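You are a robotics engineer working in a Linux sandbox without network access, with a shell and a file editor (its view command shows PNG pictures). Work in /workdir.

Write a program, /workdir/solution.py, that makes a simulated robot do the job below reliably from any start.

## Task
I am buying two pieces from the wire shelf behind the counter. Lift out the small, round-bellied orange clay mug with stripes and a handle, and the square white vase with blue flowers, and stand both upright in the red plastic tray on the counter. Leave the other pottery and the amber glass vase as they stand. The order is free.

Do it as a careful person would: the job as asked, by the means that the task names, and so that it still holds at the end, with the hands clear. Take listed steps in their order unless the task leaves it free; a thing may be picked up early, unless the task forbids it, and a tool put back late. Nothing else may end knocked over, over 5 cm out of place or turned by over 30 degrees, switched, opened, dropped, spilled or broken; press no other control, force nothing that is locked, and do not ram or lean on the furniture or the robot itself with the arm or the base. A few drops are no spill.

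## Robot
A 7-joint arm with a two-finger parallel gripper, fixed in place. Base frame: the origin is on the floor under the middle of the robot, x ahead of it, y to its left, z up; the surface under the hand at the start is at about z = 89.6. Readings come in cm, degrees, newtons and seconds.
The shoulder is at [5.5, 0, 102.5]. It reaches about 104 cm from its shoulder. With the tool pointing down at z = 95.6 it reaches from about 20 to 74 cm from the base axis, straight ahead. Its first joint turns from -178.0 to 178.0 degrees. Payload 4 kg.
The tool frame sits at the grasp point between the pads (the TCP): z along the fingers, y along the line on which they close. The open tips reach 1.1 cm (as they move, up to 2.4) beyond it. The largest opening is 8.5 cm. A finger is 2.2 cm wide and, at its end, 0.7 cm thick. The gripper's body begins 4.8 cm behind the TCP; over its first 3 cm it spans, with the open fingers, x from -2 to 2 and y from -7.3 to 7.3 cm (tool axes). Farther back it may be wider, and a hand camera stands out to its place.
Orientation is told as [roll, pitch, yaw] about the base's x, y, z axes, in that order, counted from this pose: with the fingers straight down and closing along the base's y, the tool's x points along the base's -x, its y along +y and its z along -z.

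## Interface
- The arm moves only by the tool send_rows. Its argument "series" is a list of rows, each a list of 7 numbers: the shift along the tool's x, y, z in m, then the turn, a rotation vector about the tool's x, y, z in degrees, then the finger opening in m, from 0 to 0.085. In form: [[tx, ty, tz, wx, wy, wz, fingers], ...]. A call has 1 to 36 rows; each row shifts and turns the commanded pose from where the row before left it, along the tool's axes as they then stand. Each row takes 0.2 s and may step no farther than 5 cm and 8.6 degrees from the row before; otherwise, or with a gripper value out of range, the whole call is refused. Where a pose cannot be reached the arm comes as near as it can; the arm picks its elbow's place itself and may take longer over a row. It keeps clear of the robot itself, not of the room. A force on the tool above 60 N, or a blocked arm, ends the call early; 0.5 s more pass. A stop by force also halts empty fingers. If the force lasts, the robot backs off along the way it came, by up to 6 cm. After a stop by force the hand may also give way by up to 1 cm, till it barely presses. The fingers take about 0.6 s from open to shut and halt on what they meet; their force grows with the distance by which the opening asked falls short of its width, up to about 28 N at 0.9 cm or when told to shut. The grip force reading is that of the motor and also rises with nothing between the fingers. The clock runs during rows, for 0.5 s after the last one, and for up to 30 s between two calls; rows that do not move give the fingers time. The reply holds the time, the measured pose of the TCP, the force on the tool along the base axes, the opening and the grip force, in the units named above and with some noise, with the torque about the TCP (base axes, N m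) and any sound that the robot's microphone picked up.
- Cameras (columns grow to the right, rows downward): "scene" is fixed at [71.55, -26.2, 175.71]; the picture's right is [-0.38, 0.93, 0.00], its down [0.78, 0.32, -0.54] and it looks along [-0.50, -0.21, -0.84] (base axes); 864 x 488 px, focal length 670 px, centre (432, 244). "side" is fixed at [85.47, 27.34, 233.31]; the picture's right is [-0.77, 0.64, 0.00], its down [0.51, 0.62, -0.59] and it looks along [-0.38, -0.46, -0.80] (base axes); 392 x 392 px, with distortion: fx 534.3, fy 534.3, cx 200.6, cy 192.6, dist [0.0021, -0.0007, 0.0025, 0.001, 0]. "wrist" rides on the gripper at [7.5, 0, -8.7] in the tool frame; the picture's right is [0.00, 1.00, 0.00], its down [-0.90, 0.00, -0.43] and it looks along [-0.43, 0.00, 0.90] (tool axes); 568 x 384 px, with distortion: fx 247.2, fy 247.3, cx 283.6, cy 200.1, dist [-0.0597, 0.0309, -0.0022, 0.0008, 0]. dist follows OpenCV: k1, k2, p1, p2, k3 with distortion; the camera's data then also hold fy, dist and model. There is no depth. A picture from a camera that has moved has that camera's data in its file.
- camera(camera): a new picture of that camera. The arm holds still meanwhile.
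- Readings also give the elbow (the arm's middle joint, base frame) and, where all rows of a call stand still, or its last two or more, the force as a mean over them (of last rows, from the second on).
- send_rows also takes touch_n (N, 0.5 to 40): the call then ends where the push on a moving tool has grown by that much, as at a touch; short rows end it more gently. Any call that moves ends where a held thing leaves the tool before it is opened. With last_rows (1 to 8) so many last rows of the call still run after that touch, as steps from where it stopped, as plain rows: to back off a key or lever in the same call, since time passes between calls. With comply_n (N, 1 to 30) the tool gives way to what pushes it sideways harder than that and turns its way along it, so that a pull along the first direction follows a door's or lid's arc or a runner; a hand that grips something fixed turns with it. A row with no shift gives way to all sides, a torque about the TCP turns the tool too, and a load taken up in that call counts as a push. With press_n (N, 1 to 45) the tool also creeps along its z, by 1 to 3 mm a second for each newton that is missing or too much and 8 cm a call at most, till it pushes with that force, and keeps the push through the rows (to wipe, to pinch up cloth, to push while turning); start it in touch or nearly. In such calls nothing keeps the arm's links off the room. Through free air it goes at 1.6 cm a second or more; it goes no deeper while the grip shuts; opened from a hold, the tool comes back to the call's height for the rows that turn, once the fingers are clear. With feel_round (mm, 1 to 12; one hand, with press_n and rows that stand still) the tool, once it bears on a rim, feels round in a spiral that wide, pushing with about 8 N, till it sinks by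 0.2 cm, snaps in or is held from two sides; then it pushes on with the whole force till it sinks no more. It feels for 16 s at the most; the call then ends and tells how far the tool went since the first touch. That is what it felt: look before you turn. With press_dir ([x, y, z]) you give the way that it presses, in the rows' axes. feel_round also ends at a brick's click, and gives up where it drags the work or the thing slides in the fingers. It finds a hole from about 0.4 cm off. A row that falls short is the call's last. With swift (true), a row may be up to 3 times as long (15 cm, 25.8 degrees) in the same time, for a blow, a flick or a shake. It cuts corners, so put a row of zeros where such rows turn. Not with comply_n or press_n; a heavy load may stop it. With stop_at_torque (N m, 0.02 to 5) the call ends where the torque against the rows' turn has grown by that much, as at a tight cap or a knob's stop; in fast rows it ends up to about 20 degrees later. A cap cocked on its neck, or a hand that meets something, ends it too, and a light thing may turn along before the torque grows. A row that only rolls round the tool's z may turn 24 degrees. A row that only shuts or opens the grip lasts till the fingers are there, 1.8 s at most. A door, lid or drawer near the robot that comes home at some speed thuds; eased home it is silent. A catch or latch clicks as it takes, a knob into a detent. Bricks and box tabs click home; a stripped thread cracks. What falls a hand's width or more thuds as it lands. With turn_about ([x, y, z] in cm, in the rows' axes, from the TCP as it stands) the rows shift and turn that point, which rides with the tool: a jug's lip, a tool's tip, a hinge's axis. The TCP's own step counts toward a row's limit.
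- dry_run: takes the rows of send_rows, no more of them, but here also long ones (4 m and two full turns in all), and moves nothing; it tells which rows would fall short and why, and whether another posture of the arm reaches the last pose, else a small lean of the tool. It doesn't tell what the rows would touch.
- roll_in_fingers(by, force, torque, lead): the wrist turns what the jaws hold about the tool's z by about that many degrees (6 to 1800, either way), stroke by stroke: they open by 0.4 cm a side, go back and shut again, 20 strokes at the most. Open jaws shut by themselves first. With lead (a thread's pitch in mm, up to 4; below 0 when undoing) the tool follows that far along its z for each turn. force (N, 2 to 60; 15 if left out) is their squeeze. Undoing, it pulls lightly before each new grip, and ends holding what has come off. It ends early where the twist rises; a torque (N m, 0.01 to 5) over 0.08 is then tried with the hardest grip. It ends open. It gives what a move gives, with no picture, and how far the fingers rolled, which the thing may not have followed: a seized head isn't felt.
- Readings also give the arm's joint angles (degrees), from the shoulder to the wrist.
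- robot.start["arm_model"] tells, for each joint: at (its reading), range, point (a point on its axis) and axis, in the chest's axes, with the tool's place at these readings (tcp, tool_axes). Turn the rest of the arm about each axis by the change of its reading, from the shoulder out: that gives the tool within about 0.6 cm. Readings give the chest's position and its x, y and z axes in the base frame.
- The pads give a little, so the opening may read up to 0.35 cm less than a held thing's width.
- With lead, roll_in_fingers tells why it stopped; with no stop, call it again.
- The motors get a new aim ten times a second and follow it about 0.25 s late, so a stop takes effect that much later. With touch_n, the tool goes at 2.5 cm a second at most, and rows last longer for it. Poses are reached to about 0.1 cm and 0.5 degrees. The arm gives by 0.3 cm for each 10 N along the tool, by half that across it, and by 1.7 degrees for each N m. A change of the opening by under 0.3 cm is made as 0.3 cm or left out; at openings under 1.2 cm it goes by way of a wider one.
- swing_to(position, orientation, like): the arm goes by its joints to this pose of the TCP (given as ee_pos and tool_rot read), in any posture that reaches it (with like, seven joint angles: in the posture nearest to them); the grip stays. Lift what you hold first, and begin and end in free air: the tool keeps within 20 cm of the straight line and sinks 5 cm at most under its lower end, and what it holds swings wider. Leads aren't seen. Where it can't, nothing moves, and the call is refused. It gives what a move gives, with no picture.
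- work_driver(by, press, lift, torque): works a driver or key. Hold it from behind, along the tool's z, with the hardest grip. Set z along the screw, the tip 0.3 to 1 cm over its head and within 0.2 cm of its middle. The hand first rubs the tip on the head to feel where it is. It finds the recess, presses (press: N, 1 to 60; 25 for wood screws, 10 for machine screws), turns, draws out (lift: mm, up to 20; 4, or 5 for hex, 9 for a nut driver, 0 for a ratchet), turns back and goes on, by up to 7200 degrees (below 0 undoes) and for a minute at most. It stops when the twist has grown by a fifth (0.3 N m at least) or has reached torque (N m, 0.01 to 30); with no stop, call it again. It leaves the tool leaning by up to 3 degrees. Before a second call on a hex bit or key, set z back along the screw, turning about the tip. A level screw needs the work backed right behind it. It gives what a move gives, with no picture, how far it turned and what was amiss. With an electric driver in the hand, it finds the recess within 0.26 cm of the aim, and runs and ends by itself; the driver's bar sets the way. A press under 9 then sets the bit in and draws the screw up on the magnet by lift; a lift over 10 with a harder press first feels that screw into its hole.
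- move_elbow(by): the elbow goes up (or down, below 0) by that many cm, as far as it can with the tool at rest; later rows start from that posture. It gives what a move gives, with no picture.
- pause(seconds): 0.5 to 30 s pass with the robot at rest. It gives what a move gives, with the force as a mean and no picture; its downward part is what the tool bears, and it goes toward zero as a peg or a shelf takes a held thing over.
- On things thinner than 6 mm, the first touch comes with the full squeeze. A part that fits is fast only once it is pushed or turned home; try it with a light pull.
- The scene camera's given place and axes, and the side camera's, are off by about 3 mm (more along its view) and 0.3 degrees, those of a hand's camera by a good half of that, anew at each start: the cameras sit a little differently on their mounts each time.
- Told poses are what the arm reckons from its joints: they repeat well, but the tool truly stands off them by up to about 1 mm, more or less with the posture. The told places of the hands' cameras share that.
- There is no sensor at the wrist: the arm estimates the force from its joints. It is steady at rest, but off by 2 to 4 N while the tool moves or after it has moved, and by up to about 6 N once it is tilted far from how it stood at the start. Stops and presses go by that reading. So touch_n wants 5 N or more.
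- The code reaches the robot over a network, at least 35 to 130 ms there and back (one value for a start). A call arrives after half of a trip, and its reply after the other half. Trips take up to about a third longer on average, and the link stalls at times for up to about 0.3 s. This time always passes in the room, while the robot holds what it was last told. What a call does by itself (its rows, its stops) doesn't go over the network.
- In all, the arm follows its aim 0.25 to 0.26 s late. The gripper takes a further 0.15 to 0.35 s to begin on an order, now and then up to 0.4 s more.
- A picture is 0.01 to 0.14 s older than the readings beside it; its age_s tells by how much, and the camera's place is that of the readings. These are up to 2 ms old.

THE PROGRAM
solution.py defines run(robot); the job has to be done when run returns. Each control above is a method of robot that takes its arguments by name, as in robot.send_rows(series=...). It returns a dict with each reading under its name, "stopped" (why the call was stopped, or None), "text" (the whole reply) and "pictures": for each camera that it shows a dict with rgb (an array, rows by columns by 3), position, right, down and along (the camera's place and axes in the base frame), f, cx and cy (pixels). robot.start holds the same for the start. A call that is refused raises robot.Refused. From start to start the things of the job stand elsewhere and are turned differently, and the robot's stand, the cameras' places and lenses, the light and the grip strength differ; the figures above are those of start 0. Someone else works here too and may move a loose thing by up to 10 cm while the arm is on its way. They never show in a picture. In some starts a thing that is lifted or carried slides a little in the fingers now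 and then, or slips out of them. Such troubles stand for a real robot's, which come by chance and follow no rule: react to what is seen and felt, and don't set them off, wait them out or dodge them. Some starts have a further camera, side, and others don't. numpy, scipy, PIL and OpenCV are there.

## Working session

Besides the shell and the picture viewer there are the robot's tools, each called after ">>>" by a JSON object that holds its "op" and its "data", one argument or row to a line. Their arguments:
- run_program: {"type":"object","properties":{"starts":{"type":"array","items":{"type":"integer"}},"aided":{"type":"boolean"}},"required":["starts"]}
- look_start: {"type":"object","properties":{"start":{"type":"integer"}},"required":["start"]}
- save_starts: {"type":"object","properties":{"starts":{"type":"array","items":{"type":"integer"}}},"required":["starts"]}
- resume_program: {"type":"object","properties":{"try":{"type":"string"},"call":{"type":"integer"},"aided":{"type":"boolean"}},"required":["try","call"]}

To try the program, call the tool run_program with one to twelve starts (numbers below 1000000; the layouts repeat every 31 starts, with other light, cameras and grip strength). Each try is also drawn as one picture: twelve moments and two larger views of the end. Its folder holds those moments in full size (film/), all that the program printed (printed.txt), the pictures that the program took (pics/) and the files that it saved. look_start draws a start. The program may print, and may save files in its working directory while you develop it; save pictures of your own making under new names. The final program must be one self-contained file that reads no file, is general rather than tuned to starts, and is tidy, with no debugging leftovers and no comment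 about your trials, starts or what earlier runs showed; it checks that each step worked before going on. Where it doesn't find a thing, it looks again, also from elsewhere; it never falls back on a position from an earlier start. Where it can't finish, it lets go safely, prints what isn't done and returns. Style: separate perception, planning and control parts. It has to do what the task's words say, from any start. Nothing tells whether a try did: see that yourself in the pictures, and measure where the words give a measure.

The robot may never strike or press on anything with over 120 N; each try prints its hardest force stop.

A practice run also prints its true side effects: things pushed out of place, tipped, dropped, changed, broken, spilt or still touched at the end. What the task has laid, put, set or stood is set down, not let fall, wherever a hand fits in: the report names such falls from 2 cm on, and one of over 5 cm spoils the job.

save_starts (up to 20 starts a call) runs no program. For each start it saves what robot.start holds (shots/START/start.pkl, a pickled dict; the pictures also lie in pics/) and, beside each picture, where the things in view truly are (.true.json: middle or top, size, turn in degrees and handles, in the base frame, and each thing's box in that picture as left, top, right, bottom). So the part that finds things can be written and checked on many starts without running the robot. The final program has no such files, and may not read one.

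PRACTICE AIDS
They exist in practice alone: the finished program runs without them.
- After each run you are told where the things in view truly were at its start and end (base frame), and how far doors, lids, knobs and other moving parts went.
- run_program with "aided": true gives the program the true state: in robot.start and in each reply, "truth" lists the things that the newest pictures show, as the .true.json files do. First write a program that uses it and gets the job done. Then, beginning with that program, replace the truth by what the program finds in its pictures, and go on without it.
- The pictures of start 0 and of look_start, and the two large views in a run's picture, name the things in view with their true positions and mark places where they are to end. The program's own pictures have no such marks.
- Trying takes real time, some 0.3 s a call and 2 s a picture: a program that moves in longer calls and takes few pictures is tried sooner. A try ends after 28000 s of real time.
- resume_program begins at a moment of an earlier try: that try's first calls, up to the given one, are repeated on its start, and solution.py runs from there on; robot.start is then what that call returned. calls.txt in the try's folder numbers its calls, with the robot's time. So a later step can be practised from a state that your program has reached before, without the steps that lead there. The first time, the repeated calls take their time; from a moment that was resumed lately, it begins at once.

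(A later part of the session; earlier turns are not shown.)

```bash
cd /workdir && sed -n 520,1080p dev/sol.py
```

```text
    period: float  # the spin after which it looks the same
    sure: float    # the merit of a fit from which on it counts as found
    parts: list    # its surface
    spheres: list  # its bulk, as (x, y, z, radius)

    @cached_property
    def points(self):
        return np.concatenate([np.linspace(part[:-1], part[1:], 5).reshape(-1, 3) for part in self.parts])

    @cached_property
    def height(self):
        return self.points[:, 2].max()


MUG = Kind("striped mug", "orange", 360, 0.3,
           [lathe([(0, 2.8, 2), (1.2, 4.05, 2), (2.3, 4.35, 2), (3.2, 4.28, 2), (4.2, 4.05, 2),
                   (5.2, 3.68, 2), (6.8, 3.25, 2), (7.7, 3.5, 2), (8.2, 3.85, 2), (8.4, 3.7, 2)]),
            handle([(3.4, 6.9), (4.5, 6.9), (5.25, 6.1), (5.4, 4.9), (4.85, 3.7), (4.2, 3.0)], 1.2)],
           [(0, 0, 3, 4.35), (0, 0, 7, 3.9), (4.9, 0, 5, 1.1)])
VASE = Kind("flowered vase", "white", 90, 0.7,
            [lathe([(0, 2.68, 30), (11.65, 3.31, 30), (14.5, 1.53, 2), (16.2, 1.55, 2), (16.6, 1.9, 2),
                    (16.8, 1.82, 2)])],
            [(0, 0, 7, 3.3), (0, 0, 15, 2)] + [(a * half, b * half, z, 1.7) for a in (-1, 1)
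                                               for b in (-1, 1) for half, z in ((1.6, 2), (2, 10.5))])
GLASS = Kind("amber vase", "amber", 1, 0.1,
             [lathe([(0, 2.9, 2), (1.5, 1.2, 2), (3, 2, 2), (6, 4.2, 2), (10, 5.0, 2), (18, 5.4, 2)])],
             [(0, 0, 14, 5.9)])


def attitudes(stances):
    """The axes of pieces whose stances are (x, y, z, spin, lean about x, lean about y, scale)."""
    lean = Rotation.from_rotvec(np.pad(stances[:, 4:6], ((0, 0), (0, 1))), degrees=True)
    return (lean * Rotation.from_rotvec(stances[:, 3:4] * UP, degrees=True)).as_matrix()


def stood(kind, stances, points):
    """Where points of a kind come to lie in each stance; a stance tells the place of the middle."""
    offsets = (points - kind.height / 2 * UP) @ attitudes(stances).swapaxes(1, 2)
    return stances[:, None, :3] + stances[:, None, 6:] * offsets


@dataclass
class Piece:
    """A piece of some kind in some stance, and how well it fitted the pictures."""
    kind: Kind
    stance: np.ndarray
    match: float = 0.0  # of the outline alone
    merit: float = 0.0  # of all that is seen of it

    @classmethod
    def standing(cls, kind, place, spin=0.0, scale=1.0):
        return cls(kind, np.r_[place[:2], scale * kind.height / 2, spin, 0, 0, scale])

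    def placed(self, points):
        return stood(self.kind, self.stance[None], np.array(points, float))[0]

    def shifted(self, shift):
        return replace(self, stance=self.stance + np.r_[shift, 0, 0, 0, 0])

    @property
    def middle(self):
        return self.stance[:3]

    @property
    def scale(self):
        return self.stance[6]

    @property
    def lean(self):
        return norm(self.stance[4:6])

    @cached_property
    def axes(self):
        return attitudes(self.stance[None])[0]

    @cached_property
    def points(self):
        return self.placed(self.kind.points)

    @cached_property
    def spheres(self):
        spheres = np.array(self.kind.spheres, float)
        return np.c_[self.placed(spheres[:, :3]), spheres[:, 3] * self.scale]

    @property
    def columns(self):
        top = self.points[:, 2].max() + 0.5
        return [(x, y, radius, min(z + radius + 1, top)) for x, y, z, radius in self.spheres]

    def distance(self, points):
        """How far points lie from the piece, seen from above."""
        return (norm(points[..., None, :2] - self.spheres[:, :2]) - self.spheres[:, 3]).min(-1)


def outline(piece, view, count=60):
    """Points of the piece's kind on its outline in a view, and their outward normals."""
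    eye = (view.position - piece.middle) @ piece.axes / piece.scale
    axes = Rotation.align_vectors([UP], [-eye])[0].as_matrix()
    eye = eye + piece.kind.height / 2 * UP
    seen = (piece.kind.points - eye) @ axes.T
    zoom = 140 / np.abs(seen[:, :2] / seen[:, 2:]).max()
    canvas = np.zeros((300, 300), np.uint8)
    for part in piece.kind.parts:
        part = (part - eye) @ axes.T
        part = np.int32(16 * (part[..., :2] / part[..., 2:] * zoom + 150))
        for slab in np.concatenate([part[:-1], part[1:]], 1):
            cv2.fillConvexPoly(canvas, cv2.convexHull(slab), 1, shift=4)
    line = max(cv2.findContours(canvas, cv2.RETR_EXTERNAL, cv2.CHAIN_APPROX_NONE)[0], key=len)[:, 0]
    picks = np.arange(count) * len(line) // count
    line, along = (ndimage.gaussian_filter1d((line - 150) / zoom, 3, 0, order, mode="wrap")[picks]
                   for order in (0, 1))
    depth = seen[cdist(line, seen[:, :2] / seen[:, 2:]).argmin(1), 2:]
    normals = np.c_[-along[:, 1], along[:, 0]] / norm(along)[:, None]
    return eye + np.c_[line * depth, depth] @ axes, normals @ axes[:2]


def likeness(kind, stances, views, outlines, margin):
    """For each stance, how well the outlines lie on borders of the kind's colour."""
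    total, count = 0.0, 10.0
    for view, (points, normals) in zip(views, outlines):
        both = np.r_[points - margin * normals, points + margin * normals]
        inner, outer = np.split(view.project(stood(kind, stances, both)), 2, axis=1)
        clear = view.read("clear", inner) * view.read("clear", outer)
        own = view.read(kind.colour, inner)
        step = norm(view.read("rgb", inner) - view.read("rgb", outer))
        beyond = view.read(kind.colour, outer)
        step = np.tanh(step / (0.6 - 0.5 * beyond * (kind is VASE)))
        total += (clear * (own - beyond + 2 * step * own)).sum(1) / 3
        count += 0.7 * clear.sum(1) + 0.3 * len(points)
    return total / count


def vase_skin():
    """Points and normals of the vase's flowered faces, of the ring under its lip, and of the lip's top."""
    across, height, way = lattice(np.linspace(-0.85, 0.85, 6), np.arange(0.9, 13.5),
                                  (0, 90, 180, 270)).reshape(-1, 3).T
    half = np.interp(height, *VASE.parts[0][:, 0, [2, 0]].T)[:, None]
    faces = np.c_[half * (unit(way) + across[:, None] * unit(way + 90)), height]
    slope = unit(32.0 * (height > 11.65))
    around = np.pad(unit(np.arange(0, 360, 20)), ((0, 0), (0, 1)))
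    return [(faces, np.c_[slope[:, :1] * unit(way), slope[:, 1]]),
            (1.8 * around + 16.4 * UP, 0.9 * around - 0.35 * UP),
            (np.r_[1.6 * around, 0.8 * around] + 16.75 * UP, UP)]


VASE_SKIN = vase_skin()


def patterning(stances, views):
    """For each stance of the vase, how well the views show its flowers, its blue ring and its dark mouth."""
    def seen(points, normals, layer):
        points, tips = stood(VASE, stances, points), stood(VASE, stances, points + normals)
        sights = np.array([view.position - stances[:, :3] for view in views])[..., None]
        facing = ((tips - points) @ sights)[..., 0] / np.linalg.norm(sights, axis=-2)
        pixels = [view.project(points) for view in views]
        clear, values = (np.array([view.read(name, at) for view, at in zip(views, pixels)])
                         for name in ("clear", layer))
        return ramp(facing, 0.15, 0.4) * clear, values

    def mean(shown, values):
        return (shown * values).sum((0, 2)) / (shown.sum((0, 2)) + 3 * len(views))

    faces, ring, lip = VASE_SKIN
    shown, marks = seen(*faces, "marks")
    shared = (shown * marks).sum(0) ** 2 - np.square(shown * marks).sum(0)
    possible = (shown * (shown.sum(0) - shown) * (marks ** 2 + 0.05)).sum(0)
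    (shown, _), (rim, mouth) = (np.split(part, 2, axis=-1) for part in seen(*lip, "light"))
    return (shared.sum(1) / (possible.sum(1) + 1) + 0.4 * mean(*seen(*ring, "marks"))
            + 0.4 * mean(shown, np.tanh(5 * (rim - mouth))))


def fit(piece, views, margins, freedom, floor, play=0.0):
    """The piece in the nearby stance that matches the views best, resting on the floor but for some play."""
    def settle(stances):
        stances = np.c_[stances[:, :6], np.clip(stances[:, 6], 0.88, 1.14)]
        hover = stood(kind, stances, shell)[..., 2].min(1) - floor
        stances[:, 2] -= hover - hover.clip(-play, play)
        return stances

    def merit(stances):
        stances = settle(stances)
        match = likeness(kind, stances, views, outlines, margin)
        return match + 0.7 * patterning(stances, views) if kind is VASE else match

    kind = piece.kind
    shell = np.concatenate([part[:, ::6].reshape(-1, 3) for part in kind.parts])
    for margin in margins:
        outlines = [outline(piece, view) for view in views]
        stance, best = maximise(merit, [piece.stance], margin * np.array(freedom),
                                rounds=8, brood=60, shrink=0.1)
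        stances = settle(stance[None])
        piece = Piece(kind, stances[0], likeness(kind, stances, views, outlines, margin)[0], best)
    return piece


def best_spin(piece, views):
    """The piece, turned about its own axis so that it matches the views best."""
    def merit(turned):
        outlines = [outline(turned, view) for view in views]
        return likeness(piece.kind, turned.stance[None], views, outlines, 0.4)[0]

    turns = np.outer(np.arange(0, piece.kind.period, 12), np.eye(7)[3])
    return max((Piece(piece.kind, piece.stance + turn) for turn in turns), key=merit)


def likely_places(kind, views, region, height):
    """The ground points over which the views agree best on a lone patch of the kind's colour."""
    levels = np.linspace(0.3, 0.8, 3) * height
    votes = consensus(views, kind.colour, GROUND[:, :, None] + levels[:, None] * UP).mean(-1)
    if kind is VASE:
        votes = votes * consensus(views, "flowered", GROUND + 6 * UP)
    peaks = ndimage.gaussian_filter(votes, 1.5) - 0.8 * ndimage.gaussian_filter(votes, 5)
    found = (peaks == ndimage.maximum_filter(peaks, 7)) & (votes > 0.1) & region
    return GROUND[found][np.argsort(-peaks[found])[:8]]


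def showing(views, point, most=8):
    """A spread of the views in which a point is to be seen."""
    views = [view for view in views if view.read("clear", view.project(point[None, None])) > 0.5]
    return [views[i] for i in np.linspace(0, len(views) - 1, min(most, len(views))).round().astype(int)]


def find_standing(kind, views, region, tray, scale=None):
    """The upright piece of this kind that matches best in a region of the ground, or None."""
    found = []
    for place in likely_places(kind, views, region, kind.height):
        piece = Piece.standing(kind, place, 0, scale or 1)
        near = showing(views, piece.middle)
        if near:
            found.append(fit(piece, near, (1.5, 0.7), [1.5, 1.5, 0, 0, 0, 0, 0], tray.floor(place)))
    piece = max(found, key=lambda piece: piece.merit, default=None)
    near = piece and showing(views, piece.middle)
    if not near:
        return None
    piece = fit(best_spin(piece, near), near, (0.5, 0.2), [1, 1, 0, 15, 0, 0, 0 if scale else 0.05],
                tray.floor(piece.middle))
    return piece if piece.merit > kind.sure else None


def find_fallen(kind, views, region, tray, scale):
    """The piece of this kind that matches best in a region, lying, leaning or on the tray's rim; or None."""
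    guesses, found = [], []
    for place in likely_places(kind, views, region, 8)[:2]:
        near = showing(views, place + 4 * UP, 5)
        perch = (tray.wall_distance(place) < 4) * tray.height / 2.5
        for way, lean in lattice(np.arange(0, 360, 30), (15, 50, 85)).reshape(-1, 2) if near else []:
            piece = Piece(kind, np.r_[place + 4 * UP, way, lean * unit(way + 90), scale])
            piece = fit(piece, near, (1.5, 0.7), [1.5, 1.5, 1, 0, 6, 6, 0], perch, perch + 0.5)
            guesses.append((piece, near, perch))
    for piece, near, perch in sorted(guesses, key=lambda guess: -guess[0].merit)[:6]:
        found.append(fit(best_spin(piece, near), near, (0.7, 0.4, 0.25, 0.2), [1, 1, 1, 15, 15, 15, 0],
                         perch, perch + 1.2))
    return max((piece for piece in found if piece.merit > 1.25 * kind.sure),
               key=lambda piece: piece.merit, default=None)


def find_piece(kind, views, region, tray, scale=None):
    """The piece of this kind, standing or fallen, or None if nothing in the region matches well."""
    standing = find_standing(kind, views, region, tray, scale)
    fallen = find_fallen(kind, views, region, tray, scale or 1)
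    if not (standing and fallen):
        return standing or fallen
    differs = fallen.lean > 6 or fallen.middle[2] > standing.middle[2] + 2
    return fallen if differs and fallen.merit > standing.merit + 0.05 else standing


def stays(piece, views):
    """Whether the views bear out that a piece is still as it was."""
    views = showing(views, piece.middle)
    if not views:
        return False
    outlines = [outline(piece, view) for view in views]
    return likeness(piece.kind, piece.stance[None], views, outlines, 0.4)[0] > 0.7 * piece.match


def sighted_shift(piece, view):
    """How far a piece is off its supposed place, across the line of sight, and its match there."""
    def merit(shifts):
        stances = piece.stance + np.pad(shifts, ((0, 0), (0, 4)))
        matches = [likeness(piece.kind, stances, [view], outlines, margin) for margin in (0.15, 0.45)]
        return np.mean(matches, axis=0) - (norm(shifts) / 3) ** 2

    outlines, sight = [outline(piece, view)], piece.middle - view.position
    shift, match = maximise(merit, [np.zeros(3)], 0.5)
    return shift - sight * (shift @ sight) / (sight @ sight), match


class Snapshot:
    """How the surface of a piece looks to the wrist camera as the fingers shut on it."""

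    def __init__(self, piece, view, pose):
        rings = piece.kind.parts[0]
        walls = [np.linspace(a, b, int(norm(a - b).max() / 0.12) + 1, endpoint=False)
                 for a, b in zip(rings[:-1], rings[1:])]
        lip = [rings[-1] * [k, k, 1] for k in 1 - np.array([0, 0.12, 0.24]) / rings[-1, 0, 0]]
        points = piece.placed(np.concatenate([*walls, lip]).reshape(-1, 3))
        pixels, depth = view.project(points[None]), norm(points - view.position)
        cells = np.unique(pixels[0] // 14, axis=0, return_inverse=True)[1].ravel()
        shown = (depth < ndimage.minimum(depth, cells, cells) + 1.2) & (view.read("clear", pixels)[0] > 0.99)
        points = points[shown][::1 + shown.sum() // 1200]
        look = view.read("detail", view.project(points[None]))[0]
        self.look = (look - look.mean()) / norm(look - look.mean())
        self.points = to_tool(pose, points)

    def slide(self, view, pose):
        """The piece's shift along the tool's x and z and its turn about y since then, and the match."""
        def merit(slides):
            look = view.read("detail", view.project(from_tool(pose, slid(self.points, slides))))
            look = look - look.mean(1, keepdims=True)
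            return look @ self.look / (norm(look) + 1e-6) - (slides[:, 2] / 100) ** 2

        sinking = np.outer(np.arange(0, 3, 0.1), np.r_[-tool_axes(pose)[2, ::2], 0])
        return maximise(merit, sinking, np.array([0.4, 0.4, 8]), brood=80)


def slid(points, slides):
    """Points of the tool frame after each slide of (shift along x, shift along z, turn about y)."""
    turns = Rotation.from_rotvec(slides[:, 2:] * [0, 1, 0], degrees=True).as_matrix()
    return points @ turns.swapaxes(1, 2) + np.insert(slides[:, None, :2], 1, 0, axis=2)


# ======================================================================================
# Planning: the arm
# ======================================================================================

# The robot's foot, its camera mast and the mast's head, as (end, end, radius) in the base frame.
STAND = [((5.5, 0, 75), (5.5, 0, 102), 6.0), ((-4.7, 17.2, 75), (-4.7, 17.2, 150), 2.8),
         ((-3, 11, 151), (0, 23, 150), 4.5)]


class Arm:
    """The arm's kinematics in the counter frame. All plans keep the elbow on top."""

    def __init__(self, start, frame):
        model = start["arm_model"]
        axes, origin = start["chest axes"] @ frame.axes, frame.inward(start["chest position"])
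        self.yaw = frame.yaw
        self.rest, self.limits = np.array(model["at"]), np.array(model["range"]).T
        self.pivots, self.hinges = model["point"] @ axes + origin, model["axis"] @ axes
        self.tcp = model["tcp"] @ axes + origin
        self.tool = Rotation.from_matrix((model["tool_axes"] @ axes).T).as_matrix()
        self.shoulder = np.r_[self.pivots[0, :2], self.pivots[1, 2]]
        self.upper, self.fore, self.hand = norm(np.diff([*self.pivots[1::2], self.tcp], axis=0))
        self.stand = [(frame.inward(foot), frame.inward(tip), radius) for foot, tip, radius in STAND]

    def stand_distance(self, points):
        """How far points are from the robot's own foot and camera mast."""
        least = np.inf
        for foot, tip, radius in self.stand:
            along = np.clip((points - foot) @ (tip - foot) / norm(tip - foot) ** 2, 0, 1)
            least = np.minimum(least, norm(points - foot - along[..., None] * (tip - foot)) - radius)
        return least

    def forward(self, joints):
        """The tool's place and axes, and the joints' pivots and hinge lines."""
        turns = Rotation.from_rotvec(self.hinges * (joints - self.rest)[:, None], degrees=True)
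        turn, shift, pivots, hinges = np.eye(3), np.zeros(3), [], []
        for own, pivot, hinge in zip(turns.as_matrix(), self.pivots, self.hinges):
            pivots.append(turn @ pivot + shift)
            hinges.append(turn @ hinge)
            turn, shift = turn @ own, shift + turn @ (pivot - own @ pivot)
        return turn @ self.tcp + shift, turn @ self.tool, np.array(pivots), np.array(hinges)

    def posture(self, pose):
        """The joint angles that reach a pose with the elbow on top."""
        way = bearing(backed(pose, self.hand)[:2] - self.shoulder[:2])
        roll = wrap(way - pose[3]) * np.sign(self.hinges[6] @ self.tool[:, 2])
        joints = np.array([wrap(way + self.yaw), 10, 0, 85, 0, 70, roll])
        for _ in range(80):
            place, axes, pivots, hinges = self.forward(joints)
            error = np.r_[pose[:3] - place,
                          30 * Rotation.from_matrix(tool_axes(pose) @ axes.T).as_rotvec()]
            if norm(error) < 0.05:
                break
            jacobian = np.c_[np.cross(hinges, place - pivots), 30 * hinges].T
            jacobian[:, 2] = 0
            step = np.degrees(jacobian.T @ np.linalg.solve(jacobian @ jacobian.T + np.eye(6), error))
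            joints = np.clip(joints + step * min(1, 20 / np.abs(step).max()), *self.limits)
        return joints

    def links(self, poses):
        """Elbow and wrist at these poses, and how far the arm is from its limits, in about cm."""
        fingers = tool_axes(poses)[..., 2]
        wrist = poses[..., :3] - self.hand * fingers
        reach = wrist - self.shoulder
        span, radius = norm(reach), np.maximum(norm(reach[..., :2]), 1e-6)
        cosine = (self.upper ** 2 + span ** 2 - self.fore ** 2) / (2 * self.upper * span)
        rise = (np.arctan2(reach[..., 2], radius) + np.arccos(np.clip(cosine, -1, 1)))[..., None]
        elbow = self.shoulder + self.upper * np.concatenate(
            [np.cos(rise) * reach[..., :2] / radius[..., None], np.sin(rise)], -1)
        bend = np.degrees(np.arccos(np.clip(((wrist - elbow) * fingers).sum(-1) / self.fore, -1, 1)))
        roll = np.abs(wrap(poses[..., 3] - bearing(reach)))
        slack = np.minimum.reduce([1.5 * (self.upper + self.fore - 0.8 - span), (span - 27) / 2,
                                   (113 - bend) / 3, (bend - 5) / 3, (radius - 10) / 2,
                                   (reach[..., 1] - 2) / 2, (150 - roll) / 5])
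        return elbow, wrist, slack


# ======================================================================================
# Planning: free space and routes
# ======================================================================================

HEADROOM = 54.0
SHELF_SETBACK = 3.5
LINK_RADIUS = 5.2
WRIST_CAMERA = np.array([7.5, 0, -8.7])
EFFORT = np.array([1, 1, 1, 0.2, 0.3])  # weighs the turns of a pose against its shifts


class Space:
    """Distances to a height map, to columns of (x, y, radius, top), and to the deck above."""

    def __init__(self, heights, columns, tray):
        self.tray = tray
        levels = np.arange(62, dtype=np.float32)
        filled = levels < heights[..., None]
        filled[0, -1] = True
        self.field = np.where(filled, 0.5 - ndimage.distance_transform_edt(filled),
                              ndimage.distance_transform_edt(~filled) - 0.5)
        for x, y, radius, top in columns:
            sideways = norm(GROUND[..., None, :2] - [x, y]) - radius
            self.field = np.minimum(self.field, box_distance(sideways, levels - top))

    def distance(self, points):
        cells = np.moveaxis(points - GROUND[0, 0], -1, 0)
        return np.minimum(ndimage.map_coordinates(self.field, cells, order=1, mode="nearest"),
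                          box_distance(SHELF_SETBACK - points[..., 1], HEADROOM - points[..., 2]))

    def footroom(self, points):
        """How far points are from counter and tray, with an allowance for these being well known."""
        if not self.tray:
            return points[..., 2]
        wall = box_distance(self.tray.wall_distance(points), points[..., 2] - self.tray.height)
        return np.minimum(points[..., 2], wall) + 0.3


def hand_spheres(opening):
    """Spheres (x, y, z, radius) in the tool frame that cover gripper, camera and wrist."""
    half, tip = opening / 2, 1.1 + 1.3 * np.sqrt(max(0, 1 - (opening / 8.5) ** 2))
    spheres = [(0, 0, -6.8, 2.2), (0, 0, -9.5, 4), (0, 0, -13, 4.2), (0, 0, -17, 4.3),
               (0, 0, -21, 4.3), (0, 0, -26, 5), (0, 0, -31, 5.5), (-3.6, 0, -10.8, 2.6),
               (8, 0, -10, 2.2)]
    for side in (-1, 1):
        spheres += [(0, side * (half + 0.1), tip - 0.9, 1.1), (0, side * (half + 0.3), tip - 2.8, 1.3),
                    (0, side * (half + 0.9), tip - 5.2, 2.1), (0, side * (3.3 + 0.45 * half), -6.3, 2.3),
                    (0, side * 5, -8.3, 2.2), (6, side * 2.6, -15, 2.8)]
    return np.array(spheres)


def clearances(arm, space, poses, opening, load=None):
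    """For each pose, the room that is left within the robot, round the arm, the hand and its load."""
    elbow, wrist, slack = arm.links(poses)
    forearm = np.linspace(elbow, wrist, 5, endpoint=False, axis=-2)
    hand = hand_spheres(opening)
    points = from_tool(poses, hand[:, :3])
    stand = np.minimum(arm.stand_distance(forearm).min(-1) - LINK_RADIUS + 2,
                       (arm.stand_distance(points) - hand[:, 3]).min(-1) - 3)
    gaps = [np.minimum(slack, np.maximum(stand / 2, -1)),
            space.distance(forearm).min(-1) - LINK_RADIUS,
            (np.minimum(space.distance(points), space.footroom(points)) - hand[:, 3]).min(-1)]
    if load is not None:
        gaps.append((space.distance(from_tool(poses, load[:, :3])) - load[:, 3]).min(-1))
    return np.stack(gaps, -1)


def risk(gaps):
    """A cost that rises steeply as any of the gaps closes."""
    return np.exp(np.clip(2.5 - gaps, -20, 10) / 0.9).sum(-1)


def densify(nodes):
    """The path through these poses, in steps of about 1 cm."""
    path = [nodes[0]]
    for a, b in zip(nodes[:-1], nodes[1:]):
        path += list(np.linspace(a, b, int(norm((b - a) * EFFORT)) + 2)[1:])


def route(start, goal, room, spread):
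    """A short path over two via points that keeps as much room as it can, and its least room."""
    marks = np.sin(np.linspace(0, np.pi / 2, 17)) ** 2
    fractions = (marks[:-1, None] + marks[1:, None]) / 2
    bounds = np.minimum(start, goal) - 2 * spread, np.maximum(start, goal) + 2 * spread

    def merit(vias):
        nodes = np.insert(vias.clip(*bounds), [0, 2], [start, goal], axis=1)
        legs = np.diff(nodes, axis=1)
        danger = risk(room(nodes[:, :-1, None] + legs[:, :, None] * fractions)) @ np.diff(marks)
        return -(norm(legs * EFFORT) * (1 + 2 * danger)).sum(-1)

    vias, _ = maximise(merit, [np.linspace(start, goal, 4)[1:3]], spread, rounds=14, brood=300)
    path = densify([start, *vias.clip(*bounds), goal])
    return path, room(path).min()


def viewpoints_along(arm, space, xs, y, z, tilt):
    """Tool poses along the counter, each turned aside as far as the arm needs for room."""
    for x in xs:
        poses = np.array([(x, y, z, 90 - 0.4 * x - np.sign(x) * turn, tilt) for turn in range(0, 36, 5)])
        roomy = clearances(arm, space, poses, 8.5).min(-1) > 1.7
        if roomy.any():
            yield poses[roomy][0]


def viewpoints_round(arm, space, point, count=4):
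    """Tool poses that show a point well and from sides as different as the room allows."""
    turn, slope, distance, squint = lattice(np.arange(-90, 91, 15), (-15, 5, 20, 32, 44), (31, 37, 43),
                                            (0, -20, 20)).reshape(-1, 4).T
    heading = bearing(point - arm.shoulder) + turn
    eyes = backed(np.c_[np.tile(point, (len(turn), 1)), heading, slope], distance[:, None])
    poses = eyes + np.c_[np.zeros((len(turn), 3)), squint, 0 * turn + 10]
    poses[:, :3] -= tool_axes(poses) @ WRIST_CAMERA
    gaps = clearances(arm, space, poses, 8.5) * [1, 0.6, 0.6]
    sight = space.distance(np.linspace(point, eyes[:, :3], 15)[3:]).min(0)
    cost = risk(np.c_[gaps, sight / 2, poses[:, 2] / 2 - 5])
    cost += (turn / 100) ** 2 + (squint / 50) ** 2 + distance / 15 - slope / 25
    chosen = []
    for _ in range(count):
        chosen.append(cost.argmin())
        cost += 5 * np.exp(-norm(eyes[:, :2] - eyes[chosen[-1], :2]) / 8)
    return sorted(poses[chosen], key=lambda pose: pose[3])


# ======================================================================================
# Planning: grips and carries
# ======================================================================================

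STANDOFF = 6.0
LOW_LIFT = 2.3
RIM_CLEARANCE = 1.1
PIVOT_LAG = 12.0  # by how much friction keeps a piece from hanging plumb in the fingers


@dataclass
class Hold:
    """A place on a piece's axis where the fingers can take it."""
    height: float
    depths: tuple   # how far the TCP goes beyond that place, at slants of 0, 60 and 90 degrees
    width: float
    opening: float  # of the fingers, as they come and go
    slant: float    # the greatest angle between the tool and the piece's axis
    skew: float     # how far the piece may lean towards a finger


HOLDS = {MUG: Hold(height=8.0, depths=(0.6, 0.15, -0.4), width=7.5, opening=8.5, slant=105, skew=20),
         VASE: Hold(height=16.55, depths=(-0.2, -0.65, -0.7), width=3.55, opening=6.0, slant=120, skew=12)}


@dataclass
class Load:
    """A piece in the fingers: its surface points and its spheres, in the tool frame."""
    kind: Kind
    middle: np.ndarray
    points: np.ndarray
    spheres: np.ndarray

    @classmethod
    def of(cls, piece, pose):
        return cls(piece.kind, to_tool(pose, piece.middle), to_tool(pose, piece.points),
                   np.c_[to_tool(pose, piece.spheres[:, :3]), piece.spheres[:, 3]])
```

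```bash
cd /workdir && sed -n 1080,1630p dev/sol.py
```

```text
    def after(self, slide):
        middle, points, centres = (slid(points, slide[None])[0]
                                   for points in (self.middle[None], self.points, self.spheres[:, :3]))
        return Load(self.kind, middle[0], points, np.c_[centres, self.spheres[:, 3]])

    def hang(self, pose):
        """How far the load reaches below the TCP."""
        return pose[2] - from_tool(pose, self.points)[:, 2].min()

    def centres(self, poses):
        return from_tool(poses, self.spheres[:, :3])


def grips(arm, space, piece, failed):
    """Distinct tool poses for gripping a piece, the best first; those like the failed ones come late."""
    hold, way = HOLDS[piece.kind], bearing(piece.middle - arm.shoulder)
    turns = lattice(wrap(bearing(piece.axes[:, 2]) + np.arange(0, 360, 5) - way), np.arange(-45, 66, 5))
    poses = np.pad(turns.reshape(-1, 2) + (way, 0), ((0, 0), (3, 0)))
    axes = tool_axes(poses)
    axis = piece.axes[:, 2] @ axes
    slant = np.degrees(np.arctan2(axis[:, 0], -axis[:, 2]))
    offset = np.c_[-0.5 * axes[:, 2, 0], 0 * slant, np.interp(np.abs(slant), (0, 60, 90), hold.depths)]
    poses[:, :3] = piece.placed([hold.height * UP]) + (axes @ offset[..., None])[..., 0]
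    stages = np.array([poses, backed(poses, STANDOFF / 2), backed(poses, STANDOFF), raised(poses, LOW_LIFT)])
    gaps = clearances(arm, space, stages, hold.opening).min(0)
    skew = np.degrees(np.arcsin(np.abs(axis[:, 1]).clip(0, 1))) / hold.skew
    cost = risk(gaps) + (poses[:, 4] / 45) ** 2 + 4 * skew ** 2 + ((poses[:, 3] - way) / 120) ** 2
    if piece.kind is MUG:
        handle_to_side = np.degrees(np.arcsin(np.abs(axes[..., 1] @ piece.axes[:, 0]).clip(0, 1)))
        cost += np.exp((handle_to_side - 42) / 4) + np.exp((np.abs(slant) - 78) / 8)
    for pose in failed:
        cost *= 1 + 3 * (norm((poses - pose) / [4, 4, 4, 18, 18]) < 1)
    left = (skew <= 1) & (np.abs(slant) <= hold.slant)
    while left.any():
        best = np.where(left, cost, np.inf).argmin()
        yield poses[best], gaps[best].min()
        left &= (norm(poses[:, 3:] - poses[best, 3:]) > 14) & (cost < 20 * cost[best] + 20)


def lift_height(tray, gap):
    """How high a piece is carried at this distance from the tray's wall: as low as may be."""
    return np.interp(gap, (1, 3), (tray.height + RIM_CLEARANCE, LOW_LIFT))


def righting(tray, piece, pose):
    """The path along which a fallen piece swings upright in the fingers, and the piece as it then hangs."""
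    if not piece.lean:
        return pose[None], piece
    height, share = HOLDS[piece.kind].height, np.linspace(0, 1, 12)[:, None]
    held, foot = piece.placed([height * UP, 2 * UP])
    lift = lift_height(tray, tray.wall_distance(foot) - 4)
    arc = foot + Rotation.from_rotvec(-share * np.r_[piece.stance[4:6], 0], degrees=True).apply(held - foot)
    arc += share * (height * piece.scale + lift - arc[-1, 2]) * UP
    path = pose + np.pad(arc - held, ((0, 0), (0, 2)))
    lean = np.degrees(np.arctan2(piece.axes[:2, 2] @ unit(pose[3]), piece.axes[2, 2]))
    upright = Piece.standing(piece.kind, foot, piece.stance[3], piece.scale).shifted(lift * UP)
    return np.vstack([path, path[-1] + [0, 0, 0, 0, np.clip(lean, -PIVOT_LAG, PIVOT_LAG)]]), upright


def tray_spots(arm, tray, kind):
    """Places in the tray, the best first: the near end for the mug, the far one for the vase."""
    ends = sorted(tray.ends(8.2), key=lambda end: norm(end - arm.shoulder[:2]), reverse=kind is VASE)
    return np.linspace(*ends, 7)


def spare_spots(tray, piece, neighbour):
    """Places on the counter where a piece is out of its neighbour's way, the nearest first."""
    spots = lattice(np.arange(-40, 41, 4), np.arange(-22, -5, 4)).reshape(-1, 2)
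    spots = spots[(tray.distance(spots) > 7) & (neighbour.distance(spots) > 15)]
    return spots[np.argsort(norm(spots - piece.middle[:2]))[:20]]


def placing(arm, space, load, pose, spots):
    """The tool pose that stands the load on one of the spots, an early one if there is room."""
    tray = space.tray
    rank, turn = lattice(range(len(spots)), np.arange(-135, 136, 5)).reshape(-1, 2).T
    share, spots = rank / rank.max(), spots[rank.astype(int)]
    poses = np.c_[spots, 0 * turn, bearing(spots - arm.shoulder[:2]) + turn, 0 * turn + pose[4]]
    poses[:, :2] -= (tool_axes(poses) @ load.middle)[:, :2]
    poses[:, 2] = tray.floor(spots[0]) + load.hang(pose)
    gaps = clearances(arm, space, poses, HOLDS[load.kind].opening, load.spheres)
    for stage in (backed(poses, STANDOFF), raised(poses, tray.height + RIM_CLEARANCE)):
        gaps[:, :3] = np.minimum(gaps[:, :3], clearances(arm, space, stage, HOLDS[load.kind].opening))
    return poses[(risk(gaps) + 8 * np.sqrt(share) + ((poses[:, 3] - pose[3]) / 120) ** 2).argmin()]


def wall_gap(tray, load, poses):
    return (tray.wall_distance(load.centres(poses)) - load.spheres[:, 3]).min(-1)


def footing(tray, load, poses):
    """How far the load is from the tray's rim and from the slot between counter and shelf."""
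    middle = from_tool(poses, load.middle[None])[..., 0, :]
    return np.minimum(wall_gap(tray, load, poses), np.abs(middle[..., 1] - SHELF_SETBACK / 2) - 5)


def carry_route(arm, space, load, pose, spots):
    """A path that takes the load to just above its place, low all the way but for the tray's rim."""
    def lifted(poses):
        return raised(poses, lift_height(tray, wall_gap(tray, load, poses)) + hang - poses[..., 2])

    def room(poses):
        gaps = clearances(arm, space, lifted(poses), HOLDS[load.kind].width, load.spheres)
        return np.concatenate([gaps, 2.7 + np.maximum(footing(tray, load, poses), 0)[..., None]], -1)

    tray, hang = space.tray, load.hang(pose)
    path, gap = route(pose, placing(arm, space, load, pose, spots), room, np.array([12, 12, 0, 20, 0]))
    return lifted(path), gap


def free_route(arm, space, start, goal, opening):
    """A path for the empty hand: straight, if that leaves ample room."""
    def room(poses):
        return clearances(arm, space, poses, opening) * [1, 0.7, 0.7]

    path = densify([start, goal])
    gaps = room(path)
    if (gaps.min(0) > np.minimum(gaps[[0, -1]].min(0) - 0.2, (1, 2.5, 2.5))).all():
        return path, gaps.min()
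    return route(start, goal, room, np.array([10, 10, 6, 20, 10]))


def choose_grip(arm, space, piece, spots, failed):
    """The tool pose from which the piece gets to its place best, and the least room on the way."""
    options = []
    for pose, gap in islice(grips(arm, space, piece, failed), 5):
        path, upright = righting(space.tray, piece, pose)
        gap = min(gap, clearances(arm, space, path, HOLDS[piece.kind].width).min(),
                  carry_route(arm, space, Load.of(upright, path[-1]), path[-1], spots)[1])
        options.append((pose, gap - 0.15 * len(options)))
        if gap > 0.8:
            break
    return max(options, key=lambda option: option[1], default=(None, -np.inf))


# ======================================================================================
# Control: the robot's controls
# ======================================================================================

class Setback(Exception):
    """A step did not work."""


class Hand:
    """Moves the tool and takes pictures, all in the counter frame."""

    def __init__(self, robot, frame):
        self.robot, self.state, self.opening = robot, robot.start, 8.5
        self.palettes = {"wrist": Palette(), "scene": Palette()}
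        self.use_frame(frame)

    def use_frame(self, frame):
        self.frame, self.arm = frame, Arm(self.robot.start, frame)

    @property
    def axes(self):
        turn = Rotation.from_euler("xyz", self.state["tool_rot"], degrees=True)
        return self.frame.axes.T @ turn.as_matrix() @ TOOL_DOWN

    @property
    def pose(self):
        place, axes = self.frame.inward(self.state["ee_pos"]), self.axes
        way = 90 + wrap(bearing(place - self.arm.hand * axes[:, 2] - self.arm.shoulder) - 90)
        heading = way + wrap(90 + bearing(axes[:, 1]) - way)
        return np.r_[place, heading, np.degrees(np.arctan2(axes[2, 0], -axes[2, 2]))]

    @property
    def width(self):
        return self.state["gripper_width"]

    @property
    def holding(self):
        return self.state["grasp_force"] > 5 and self.width > 1

    def picture(self, camera="wrist"):
        return self.robot.camera(camera=camera)["pictures"][camera]

    def view(self, picture, camera="wrist"):
        return View(picture, self.frame, self.palettes[camera], self.width if camera == "wrist" else None)

    def look(self, camera="wrist"):
        return self.view(self.picture(camera), camera)

    def _call(self, control, **arguments):
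        try:
            self.state = control(**arguments)
        except self.robot.Refused as refusal:
            raise Setback(f"the robot refused a move ({refusal})") from refusal
        return not self.state["stopped"]

    def _rows(self, path, steps):
        nodes = np.array([self.pose, *path])
        nodes[0, 3] = nodes[1, 3] + wrap(nodes[0, 3] - nodes[1, 3])
        legs, turns = np.diff(nodes, axis=0), np.clip(np.multiply(steps, 3), 1.5, 7)
        times = np.r_[0, np.cumsum(np.maximum(norm(legs[:, :3]) / steps, norm(legs[:, 3:]) / turns) + 1e-9)]
        ticks = np.linspace(0, times[-1], int(np.ceil(times[-1])) + 1)[1:]
        place, axes, rows = nodes[0, :3], self.axes, []
        for pose in np.column_stack([np.interp(ticks, times, column) for column in nodes.T]):
            twist = Rotation.from_matrix(axes.T @ tool_axes(pose)).as_rotvec(degrees=True)
            rows.append(np.r_[(pose[:3] - place) @ axes / 100, twist, self.opening / 100].tolist())
            place, axes = pose[:3], tool_axes(pose)
        return rows

    def move(self, path, steps, **options):
        """Follows the path at so many cm a row, for all legs or for each; tells whether it got there."""
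        rows = self._rows(path, steps)
        return (all(self._call(self.robot.send_rows, series=rows[first:first + 36], **options)
                    for first in range(0, len(rows), 36))
                and norm(self.pose[:3] - path[-1][:3]) < 1)

    def swing(self, pose, like=None):
        """Goes to a nearby pose by the joints; by default, this also puts the elbow back on top."""
        turn = Rotation.from_matrix(self.frame.axes @ tool_axes(pose) @ TOOL_DOWN)
        try:
            return self._call(self.robot.swing_to, position=self.frame.outward(pose[:3]).tolist(),
                              orientation=turn.as_euler("xyz", degrees=True).tolist(),
                              like=list(map(float, self.arm.posture(pose) if like is None else like)))
        except Setback:
            return self.move([pose], 1.5)

    def set_fingers(self, opening):
        self.opening = float(opening)
        self._call(self.robot.send_rows, series=[[0, 0, 0, 0, 0, 0, self.opening / 100]] * 2)

    def grip(self, width):
        """Shuts on a thing of about this width, then eases off so that it cannot be squeezed out."""
        self.set_fingers(width - 0.9)
        if not self.holding or abs(self.width - width) > 0.6:
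            return False
        self.set_fingers(self.width - 0.25)
        return self.holding


# ======================================================================================
# Control: the job
# ======================================================================================

UNDER_SHOULDER = Frame(0, (5.5, 0, 89.6))
REST = np.array([0.0, -11, 30, 90, 20])
COUNTER_SWEEP = dict(xs=(19, 12, 1, -5, -18), y=-11, z=29, tilt=18)
FRONT_SWEEP = dict(xs=(-40, -35, -28, -23, -16, -11, -4, 1, 8, 13, 20), y=-6, z=27, tilt=50)
SHELF_SWEEP = dict(xs=(20, 16, 10, 6, 0, -4, -10, -14, -20, -24), y=11, z=28, tilt=52)
SEARCH_SWEEPS = [dict(xs=(-36, -22, -8, 6, 20), y=y, z=31, tilt=tilt)
                 for y, tilt in ((-17, 15), (-2, 35), (14, 55))]
UNSEEN_HEIGHT = 20.0
LEAST_ROOM = -1.0
MOST_TRIES = 8
OTHER = {MUG: VASE, VASE: MUG}


class Job:
    """What is known of the room, and the steps of the work."""

    def __init__(self, robot):
        self.hand = Hand(robot, UNDER_SHOULDER)
        self.heights = np.where(GROUND[..., 1] > SHELF_SETBACK, HEADROOM, UNSEEN_HEIGHT)
        self.columns = []
        self.tray = None
        self.pieces = {MUG: None, VASE: None}
        self.failed_grips = {MUG: [], VASE: []}
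        self.set_down = {MUG: True, VASE: True}

    # ---- Getting about

    def space(self, without=None):
        """The free space between the fixtures and the pieces, but for one that is being handled."""
        columns = [column for kind, piece in self.pieces.items() if piece and kind is not without
                   for column in piece.columns]
        return Space(self.heights, self.columns + columns, self.tray)

    def travel(self, goal, space):
        """Takes the empty hand to a pose: in short swings through free air, slowly near things."""
        hand = self.hand
        path, _ = free_route(hand.arm, space, hand.pose, goal, hand.opening)
        gaps = clearances(hand.arm, space, path, hand.opening)[:, 1:].min(-1)
        if gaps.min() < min(LEAST_ROOM, gaps[0] - 0.5):
            raise Setback("there is no free way for the hand")
        for leg in np.array_split(np.arange(len(path)), len(path) // 15 + 1):
            roomy = gaps[leg].min() > 3
            if not (hand.swing(path[leg[-1]]) if roomy else hand.move(path[leg], gaps[leg].clip(1, 4) / 2)):
                raise Setback("the arm was held up")

    def sweep(self, stations):
        """Wrist pictures from those of the tool poses that can be reached, begun at the nearer end."""
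        hand, space, pictures, stations = self.hand, self.space(), [], list(stations)
        efforts = [norm((station - hand.pose) * EFFORT) for station in stations]
        for station in stations if efforts[:1] <= efforts[-1:] else stations[::-1]:
            try:
                self.travel(station, space)
                pictures.append(hand.picture())
            except Setback as setback:
                print(f"Leaving out a viewpoint: {setback}.")
        if not pictures:
            raise Setback("no viewpoint can be reached")
        return pictures

    def scan(self, plan):
        return self.sweep(viewpoints_along(self.hand.arm, self.space(), **plan))

    def views(self, pictures):
        return [self.hand.view(picture) for picture in pictures]

    # ---- Finding things

    def locate_counter(self, shots):
        """Sets the frame by pairs of a picture and its camera's name; tells whether they show the counter."""
        hand, former = self.hand, self.hand.frame
        hand.use_frame(UNDER_SHOULDER)
        frame, strength = find_counter([hand.view(*shot) for shot in shots], hand.frame)
        hand.use_frame(frame if strength > 0.05 else former)
        return hand.frame is frame

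    def find_bearings(self):
        """Finds the counter, looking again from higher up if need be."""
        hand = self.hand
        pictures, heights = hand.robot.start["pictures"], [26, 32]
        while not self.locate_counter([(pictures[camera], camera) for camera in hand.palettes]):
            if not heights:
                raise Setback("the counter is not to be seen")
            hand.move([raised(hand.pose, heights.pop(0) - hand.pose[2])], 1.5)
            pictures = {camera: hand.picture(camera) for camera in hand.palettes}
        hand.palettes["scene"] = find_palette([hand.view(pictures["scene"], "scene")])

    def move_out(self):
        """Brings the hand up over the middle of the counter; the robot's own mast may bar any one way."""
        hand = self.hand
        clear = np.r_[np.clip(hand.pose[0], -10, 10), -14, 28, hand.pose[3:]]
        for way in ([0.5, 0, 0, 0, 0], [0, 0, 0.6, 0, 0], [1, 1, 0, 0, 0], [1, 1, 1, 0, 0]):
            if hand.swing(clear, hand.state["joint angles"]):
                return
            hand.move([hand.pose + way * (clear - hand.pose)], 1)

    def survey(self):
        """Looks over counter and shelf, maps what stands there and finds the tray and the pieces."""
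        hand = self.hand
        self.find_bearings()
        self.move_out()
        counter = self.scan(COUNTER_SWEEP)
        self.locate_counter([(picture, "wrist") for picture in counter])
        front = self.scan(FRONT_SWEEP)
        hand.palettes["wrist"] = find_palette(self.views(counter))
        hand.use_frame(refine_counter(self.views(counter + front), hand.frame))
        counter, front = self.views(counter), self.views(front)
        self.tray = find_tray(counter) or find_tray(self.views(self.scan({**COUNTER_SWEEP, "z": 38})))
        if not self.tray:
            raise Setback("the red tray is not to be seen")

        votes = stereo_votes(front)
        self.heights = height_map(votes)
        self.columns = [(*post, POST_RADIUS + 0.3, 99) for post in find_posts(counter + front, self.heights)]
        glass = find_standing(GLASS, counter + front, GROUND[..., 1] < 15, self.tray)
        if glass:
            self.columns += glass.columns
        shelf = self.views(self.scan(SHELF_SWEEP))
        self.heights = erased(height_map(votes + stereo_votes(shelf)), self.tray.distance(GROUND),
                              self.tray.height + 3)
        for kind in self.pieces:
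            piece = (find_standing(kind, counter + front + shelf, self.within_reach, self.tray)
                     or find_piece(kind, self.look_everywhere(), self.within_reach, self.tray))
            if piece:
                self.heights = erased(self.heights, piece.distance(GROUND), piece.points[:, 2].max())
            self.pieces[kind] = piece

    @property
    def within_reach(self):
        return norm(GROUND - self.hand.arm.shoulder) < 105

    def look_at(self, point):
        return self.views(self.sweep(viewpoints_round(self.hand.arm, self.space(), point)))

    def look_everywhere(self):
        return self.views([picture for plan in SEARCH_SWEEPS for picture in self.scan(plan)])

    def review(self, kind, with_neighbour=True):
        """Looks afresh how a piece is: first where it should be, then everywhere."""
        last, other = self.pieces[kind], self.pieces[OTHER[kind]]
        views = self.look_at(last.middle)
        self.tray = follow_tray(self.tray, views)
        piece = find_piece(kind, views, last.distance(GROUND) < 18, self.tray, last.scale)
        if not piece or piece.lean or last.distance(piece.middle) > 8:
            if not piece:
                piece = find_piece(kind, self.look_everywhere(), self.within_reach, self.tray, last.scale)
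            self.pieces[kind] = last = piece or last
            views += self.look_at(last.middle)
            piece = find_piece(kind, views, last.distance(GROUND) < 5, self.tray, last.scale) or piece
        self.pieces[kind] = piece
        if not piece:
            self.columns += last.columns
        if with_neighbour and other and last.distance(other.middle) < 18 and not stays(other, views):
            self.review(other.kind, with_neighbour=False)

    def delivered(self, kind):
        piece = self.pieces[kind]
        return bool(piece) and piece.lean < 5 and self.tray.distance(piece.middle) < -4.5

    # ---- Moving a piece

    def grasp(self, kind, pose):
        """Takes hold of a piece, checking on the way in that it is still there."""
        hand, expected = self.hand, self.pieces[kind].match
        for distance in (STANDOFF, STANDOFF / 2, 0):
            shift, match = sighted_shift(self.pieces[kind], hand.look())
            if match < 0.6 * expected:
                raise Setback("it is no longer where it was")
            self.pieces[kind] = self.pieces[kind].shifted(shift)
            pose, expected = pose + np.r_[shift, 0, 0], match
            path = [backed(pose, distance), backed(pose, distance - STANDOFF / 2)]
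            if distance and not hand.move(path, 0.5, touch_n=8):
                raise Setback("the fingers touched something")
        if not hand.grip(HOLDS[kind].width * self.pieces[kind].scale):
            raise Setback("the fingers did not get hold of it")

    def check_hold(self, kind):
        """Makes sure that the piece is still held; one that slipped out has yet to be set down."""
        self.set_down[kind] = self.hand.holding
        if not self.hand.holding:
            raise Setback("it slipped out of the fingers")

    def feel_load(self, load, snapshot):
        """The load as it now lies in the fingers, and whether it still sits well."""
        hand, piece = self.hand, self.pieces[load.kind]
        middle = from_tool(hand.pose, load.middle[None])[0]
        self.pieces[load.kind] = Piece.standing(load.kind, middle, piece.stance[3], piece.scale)
        self.check_hold(load.kind)
        slide, match = snapshot.slide(hand.look(), hand.pose)
        if match < 0.25:
            slide = np.r_[-1.5 * tool_axes(hand.pose)[2, ::2], 0]
        now = load.after(slide)
        return now, now.hang(hand.pose) - load.hang(hand.pose) < 1.0

    def spots(self, kind, aside):
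        """Where a piece may go: into the tray, or else out of the other one's way."""
        if aside:
            return spare_spots(self.tray, self.pieces[kind], self.pieces[OTHER[kind]])
        return tray_spots(self.hand.arm, self.tray, kind)

    def carry(self, load, snapshot, aside):
        """Takes the load over its place, or only to firm ground if it works loose."""
        hand, now = self.hand, load
        for _ in range(3):
            space = self.space(without=load.kind)
            path, gap = carry_route(hand.arm, space, load, hand.pose, self.spots(load.kind, aside))
            if gap < LEAST_ROOM - 0.5:
                return
            gaps = clearances(hand.arm, space, path, hand.width, load.spheres)[:, 1:].min(-1)
            legs = np.array_split(np.arange(1, len(path)), len(path) // 12 + 1)
            for leg, steps in [([0], 0.6)] + [(leg, gaps[leg].clip(1, 3) * 0.6) for leg in legs]:
                arrived = hand.move(raised(path[leg], now.hang(path[0]) - load.hang(path[0])), steps)
                now, sits_well = self.feel_load(load, snapshot)
                if not arrived or not sits_well and footing(self.tray, now, hand.pose) > 0.5:
                    return
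            planned, self.tray = self.tray, follow_tray(self.tray, [hand.look(), hand.look("scene")])
            if self.tray is planned:
                return

    def lower(self, load, snapshot):
        """Brings the load down till what is under it takes its weight."""
        hand = self.hand
        for force in (5, 8, 11):
            now, _ = self.feel_load(load, snapshot)
            floor = self.tray.floor(self.pieces[load.kind].middle)
            rest = raised(hand.pose, floor + now.hang(hand.pose) - hand.pose[2])
            path = [raised(rest, min(1, hand.pose[2] - rest[2])), raised(rest, -2.5)]
            hand.move(path, (0.5, 0.12), touch_n=force)
            if hand.pose[2] < rest[2] + 0.6:
                return
            hand.move([raised(hand.pose, 0.2)], 0.2)

    def transfer(self, kind, pose, aside):
        """Moves a piece; whatever happens, it ends with the fingers open and drawn back."""
        hand, hold = self.hand, HOLDS[kind]
        self.failed_grips[kind].append(pose)
        hand.set_fingers(hold.opening)
        self.travel(backed(pose, STANDOFF), self.space())
        try:
            self.grasp(kind, pose)
            self.failed_grips[kind].clear()
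            piece = self.pieces[kind]
            if piece.lean:
                path, piece = righting(self.tray, piece, hand.pose)
                hand.move(path, 0.8)
                self.check_hold(kind)
            load, snapshot = Load.of(piece, hand.pose), Snapshot(piece, hand.look(), hand.pose)
            self.tray = follow_tray(self.tray, [hand.look("scene")])
            try:
                self.carry(load, snapshot, aside)
            finally:
                if hand.holding:
                    self.lower(load, snapshot)
        finally:
            hand.set_fingers(hold.opening)
            if norm(hand.pose[:3] - backed(pose, STANDOFF)[:3]) > 1:
                self.draw_back(kind)

    def draw_back(self, kind):
        """Draws the open fingers back off a piece, as far as there is room."""
        hand = self.hand
        path = np.linspace(hand.pose, backed(hand.pose, STANDOFF), 7)
        gaps = clearances(hand.arm, self.space(without=kind), path, hand.opening)[:, 1:].min(-1)
        hand.move(path[np.minimum.accumulate(gaps) > min(gaps[0] - 0.3, 0)], 0.8)

    def needs_moving(self, kind):
        """A piece in the tray must have been set down there, and must leave room for the other one."""
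        piece, other = self.pieces[kind], OTHER[kind]
        if not (self.delivered(kind) and self.set_down[kind]):
            return bool(piece)
        return not self.delivered(other) and norm((piece.middle - self.tray.middle)[:2]) < 4.5

    def attempt(self, kind, aside=False):
        """One go at a piece, and a look at what came of it. Tells whether there was room to take it."""
        pose, gap = choose_grip(self.hand.arm, self.space(without=kind), self.pieces[kind],
                                self.spots(kind, aside), self.failed_grips[kind])
        try:
            if gap < LEAST_ROOM:
                raise Setback("there is no room to take it")
            self.transfer(kind, pose, aside)
        except Setback as setback:
            print(f"The {kind.name}: {setback}. Looking again.")
        self.review(kind)
        return gap >= LEAST_ROOM

    def work(self):
        """Takes the pieces in turn; where one cannot be got at, the other goes first or makes way."""
        tries, order = {MUG: 0, VASE: 0}, [MUG, VASE]
        while waiting := [kind for kind in order if self.needs_moving(kind) and tries[kind] < MOST_TRIES]:
            kind, other = waiting[0], OTHER[waiting[0]]
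            had_room = self.attempt(kind)
            tries[kind] += 1 if had_room else 3
            if had_room or not self.pieces[kind]:
                continue
            order = [other, kind]
            if self.delivered(other) and self.pieces[kind].distance(self.pieces[other].middle) < 15:
                self.attempt(other, aside=True)
                order.reverse()


def run(robot):
    job = Job(robot)
    try:
        job.survey()
        job.work()
        job.travel(REST, job.space())
    except Setback as setback:
        print(f"Stopping: {setback}.")
    for kind in job.pieces:
        if job.delivered(kind):
            print(f"The {kind.name} stands in the tray.")
        else:
            print(f"Not done: the {kind.name} is not seen standing in the tray.")
```

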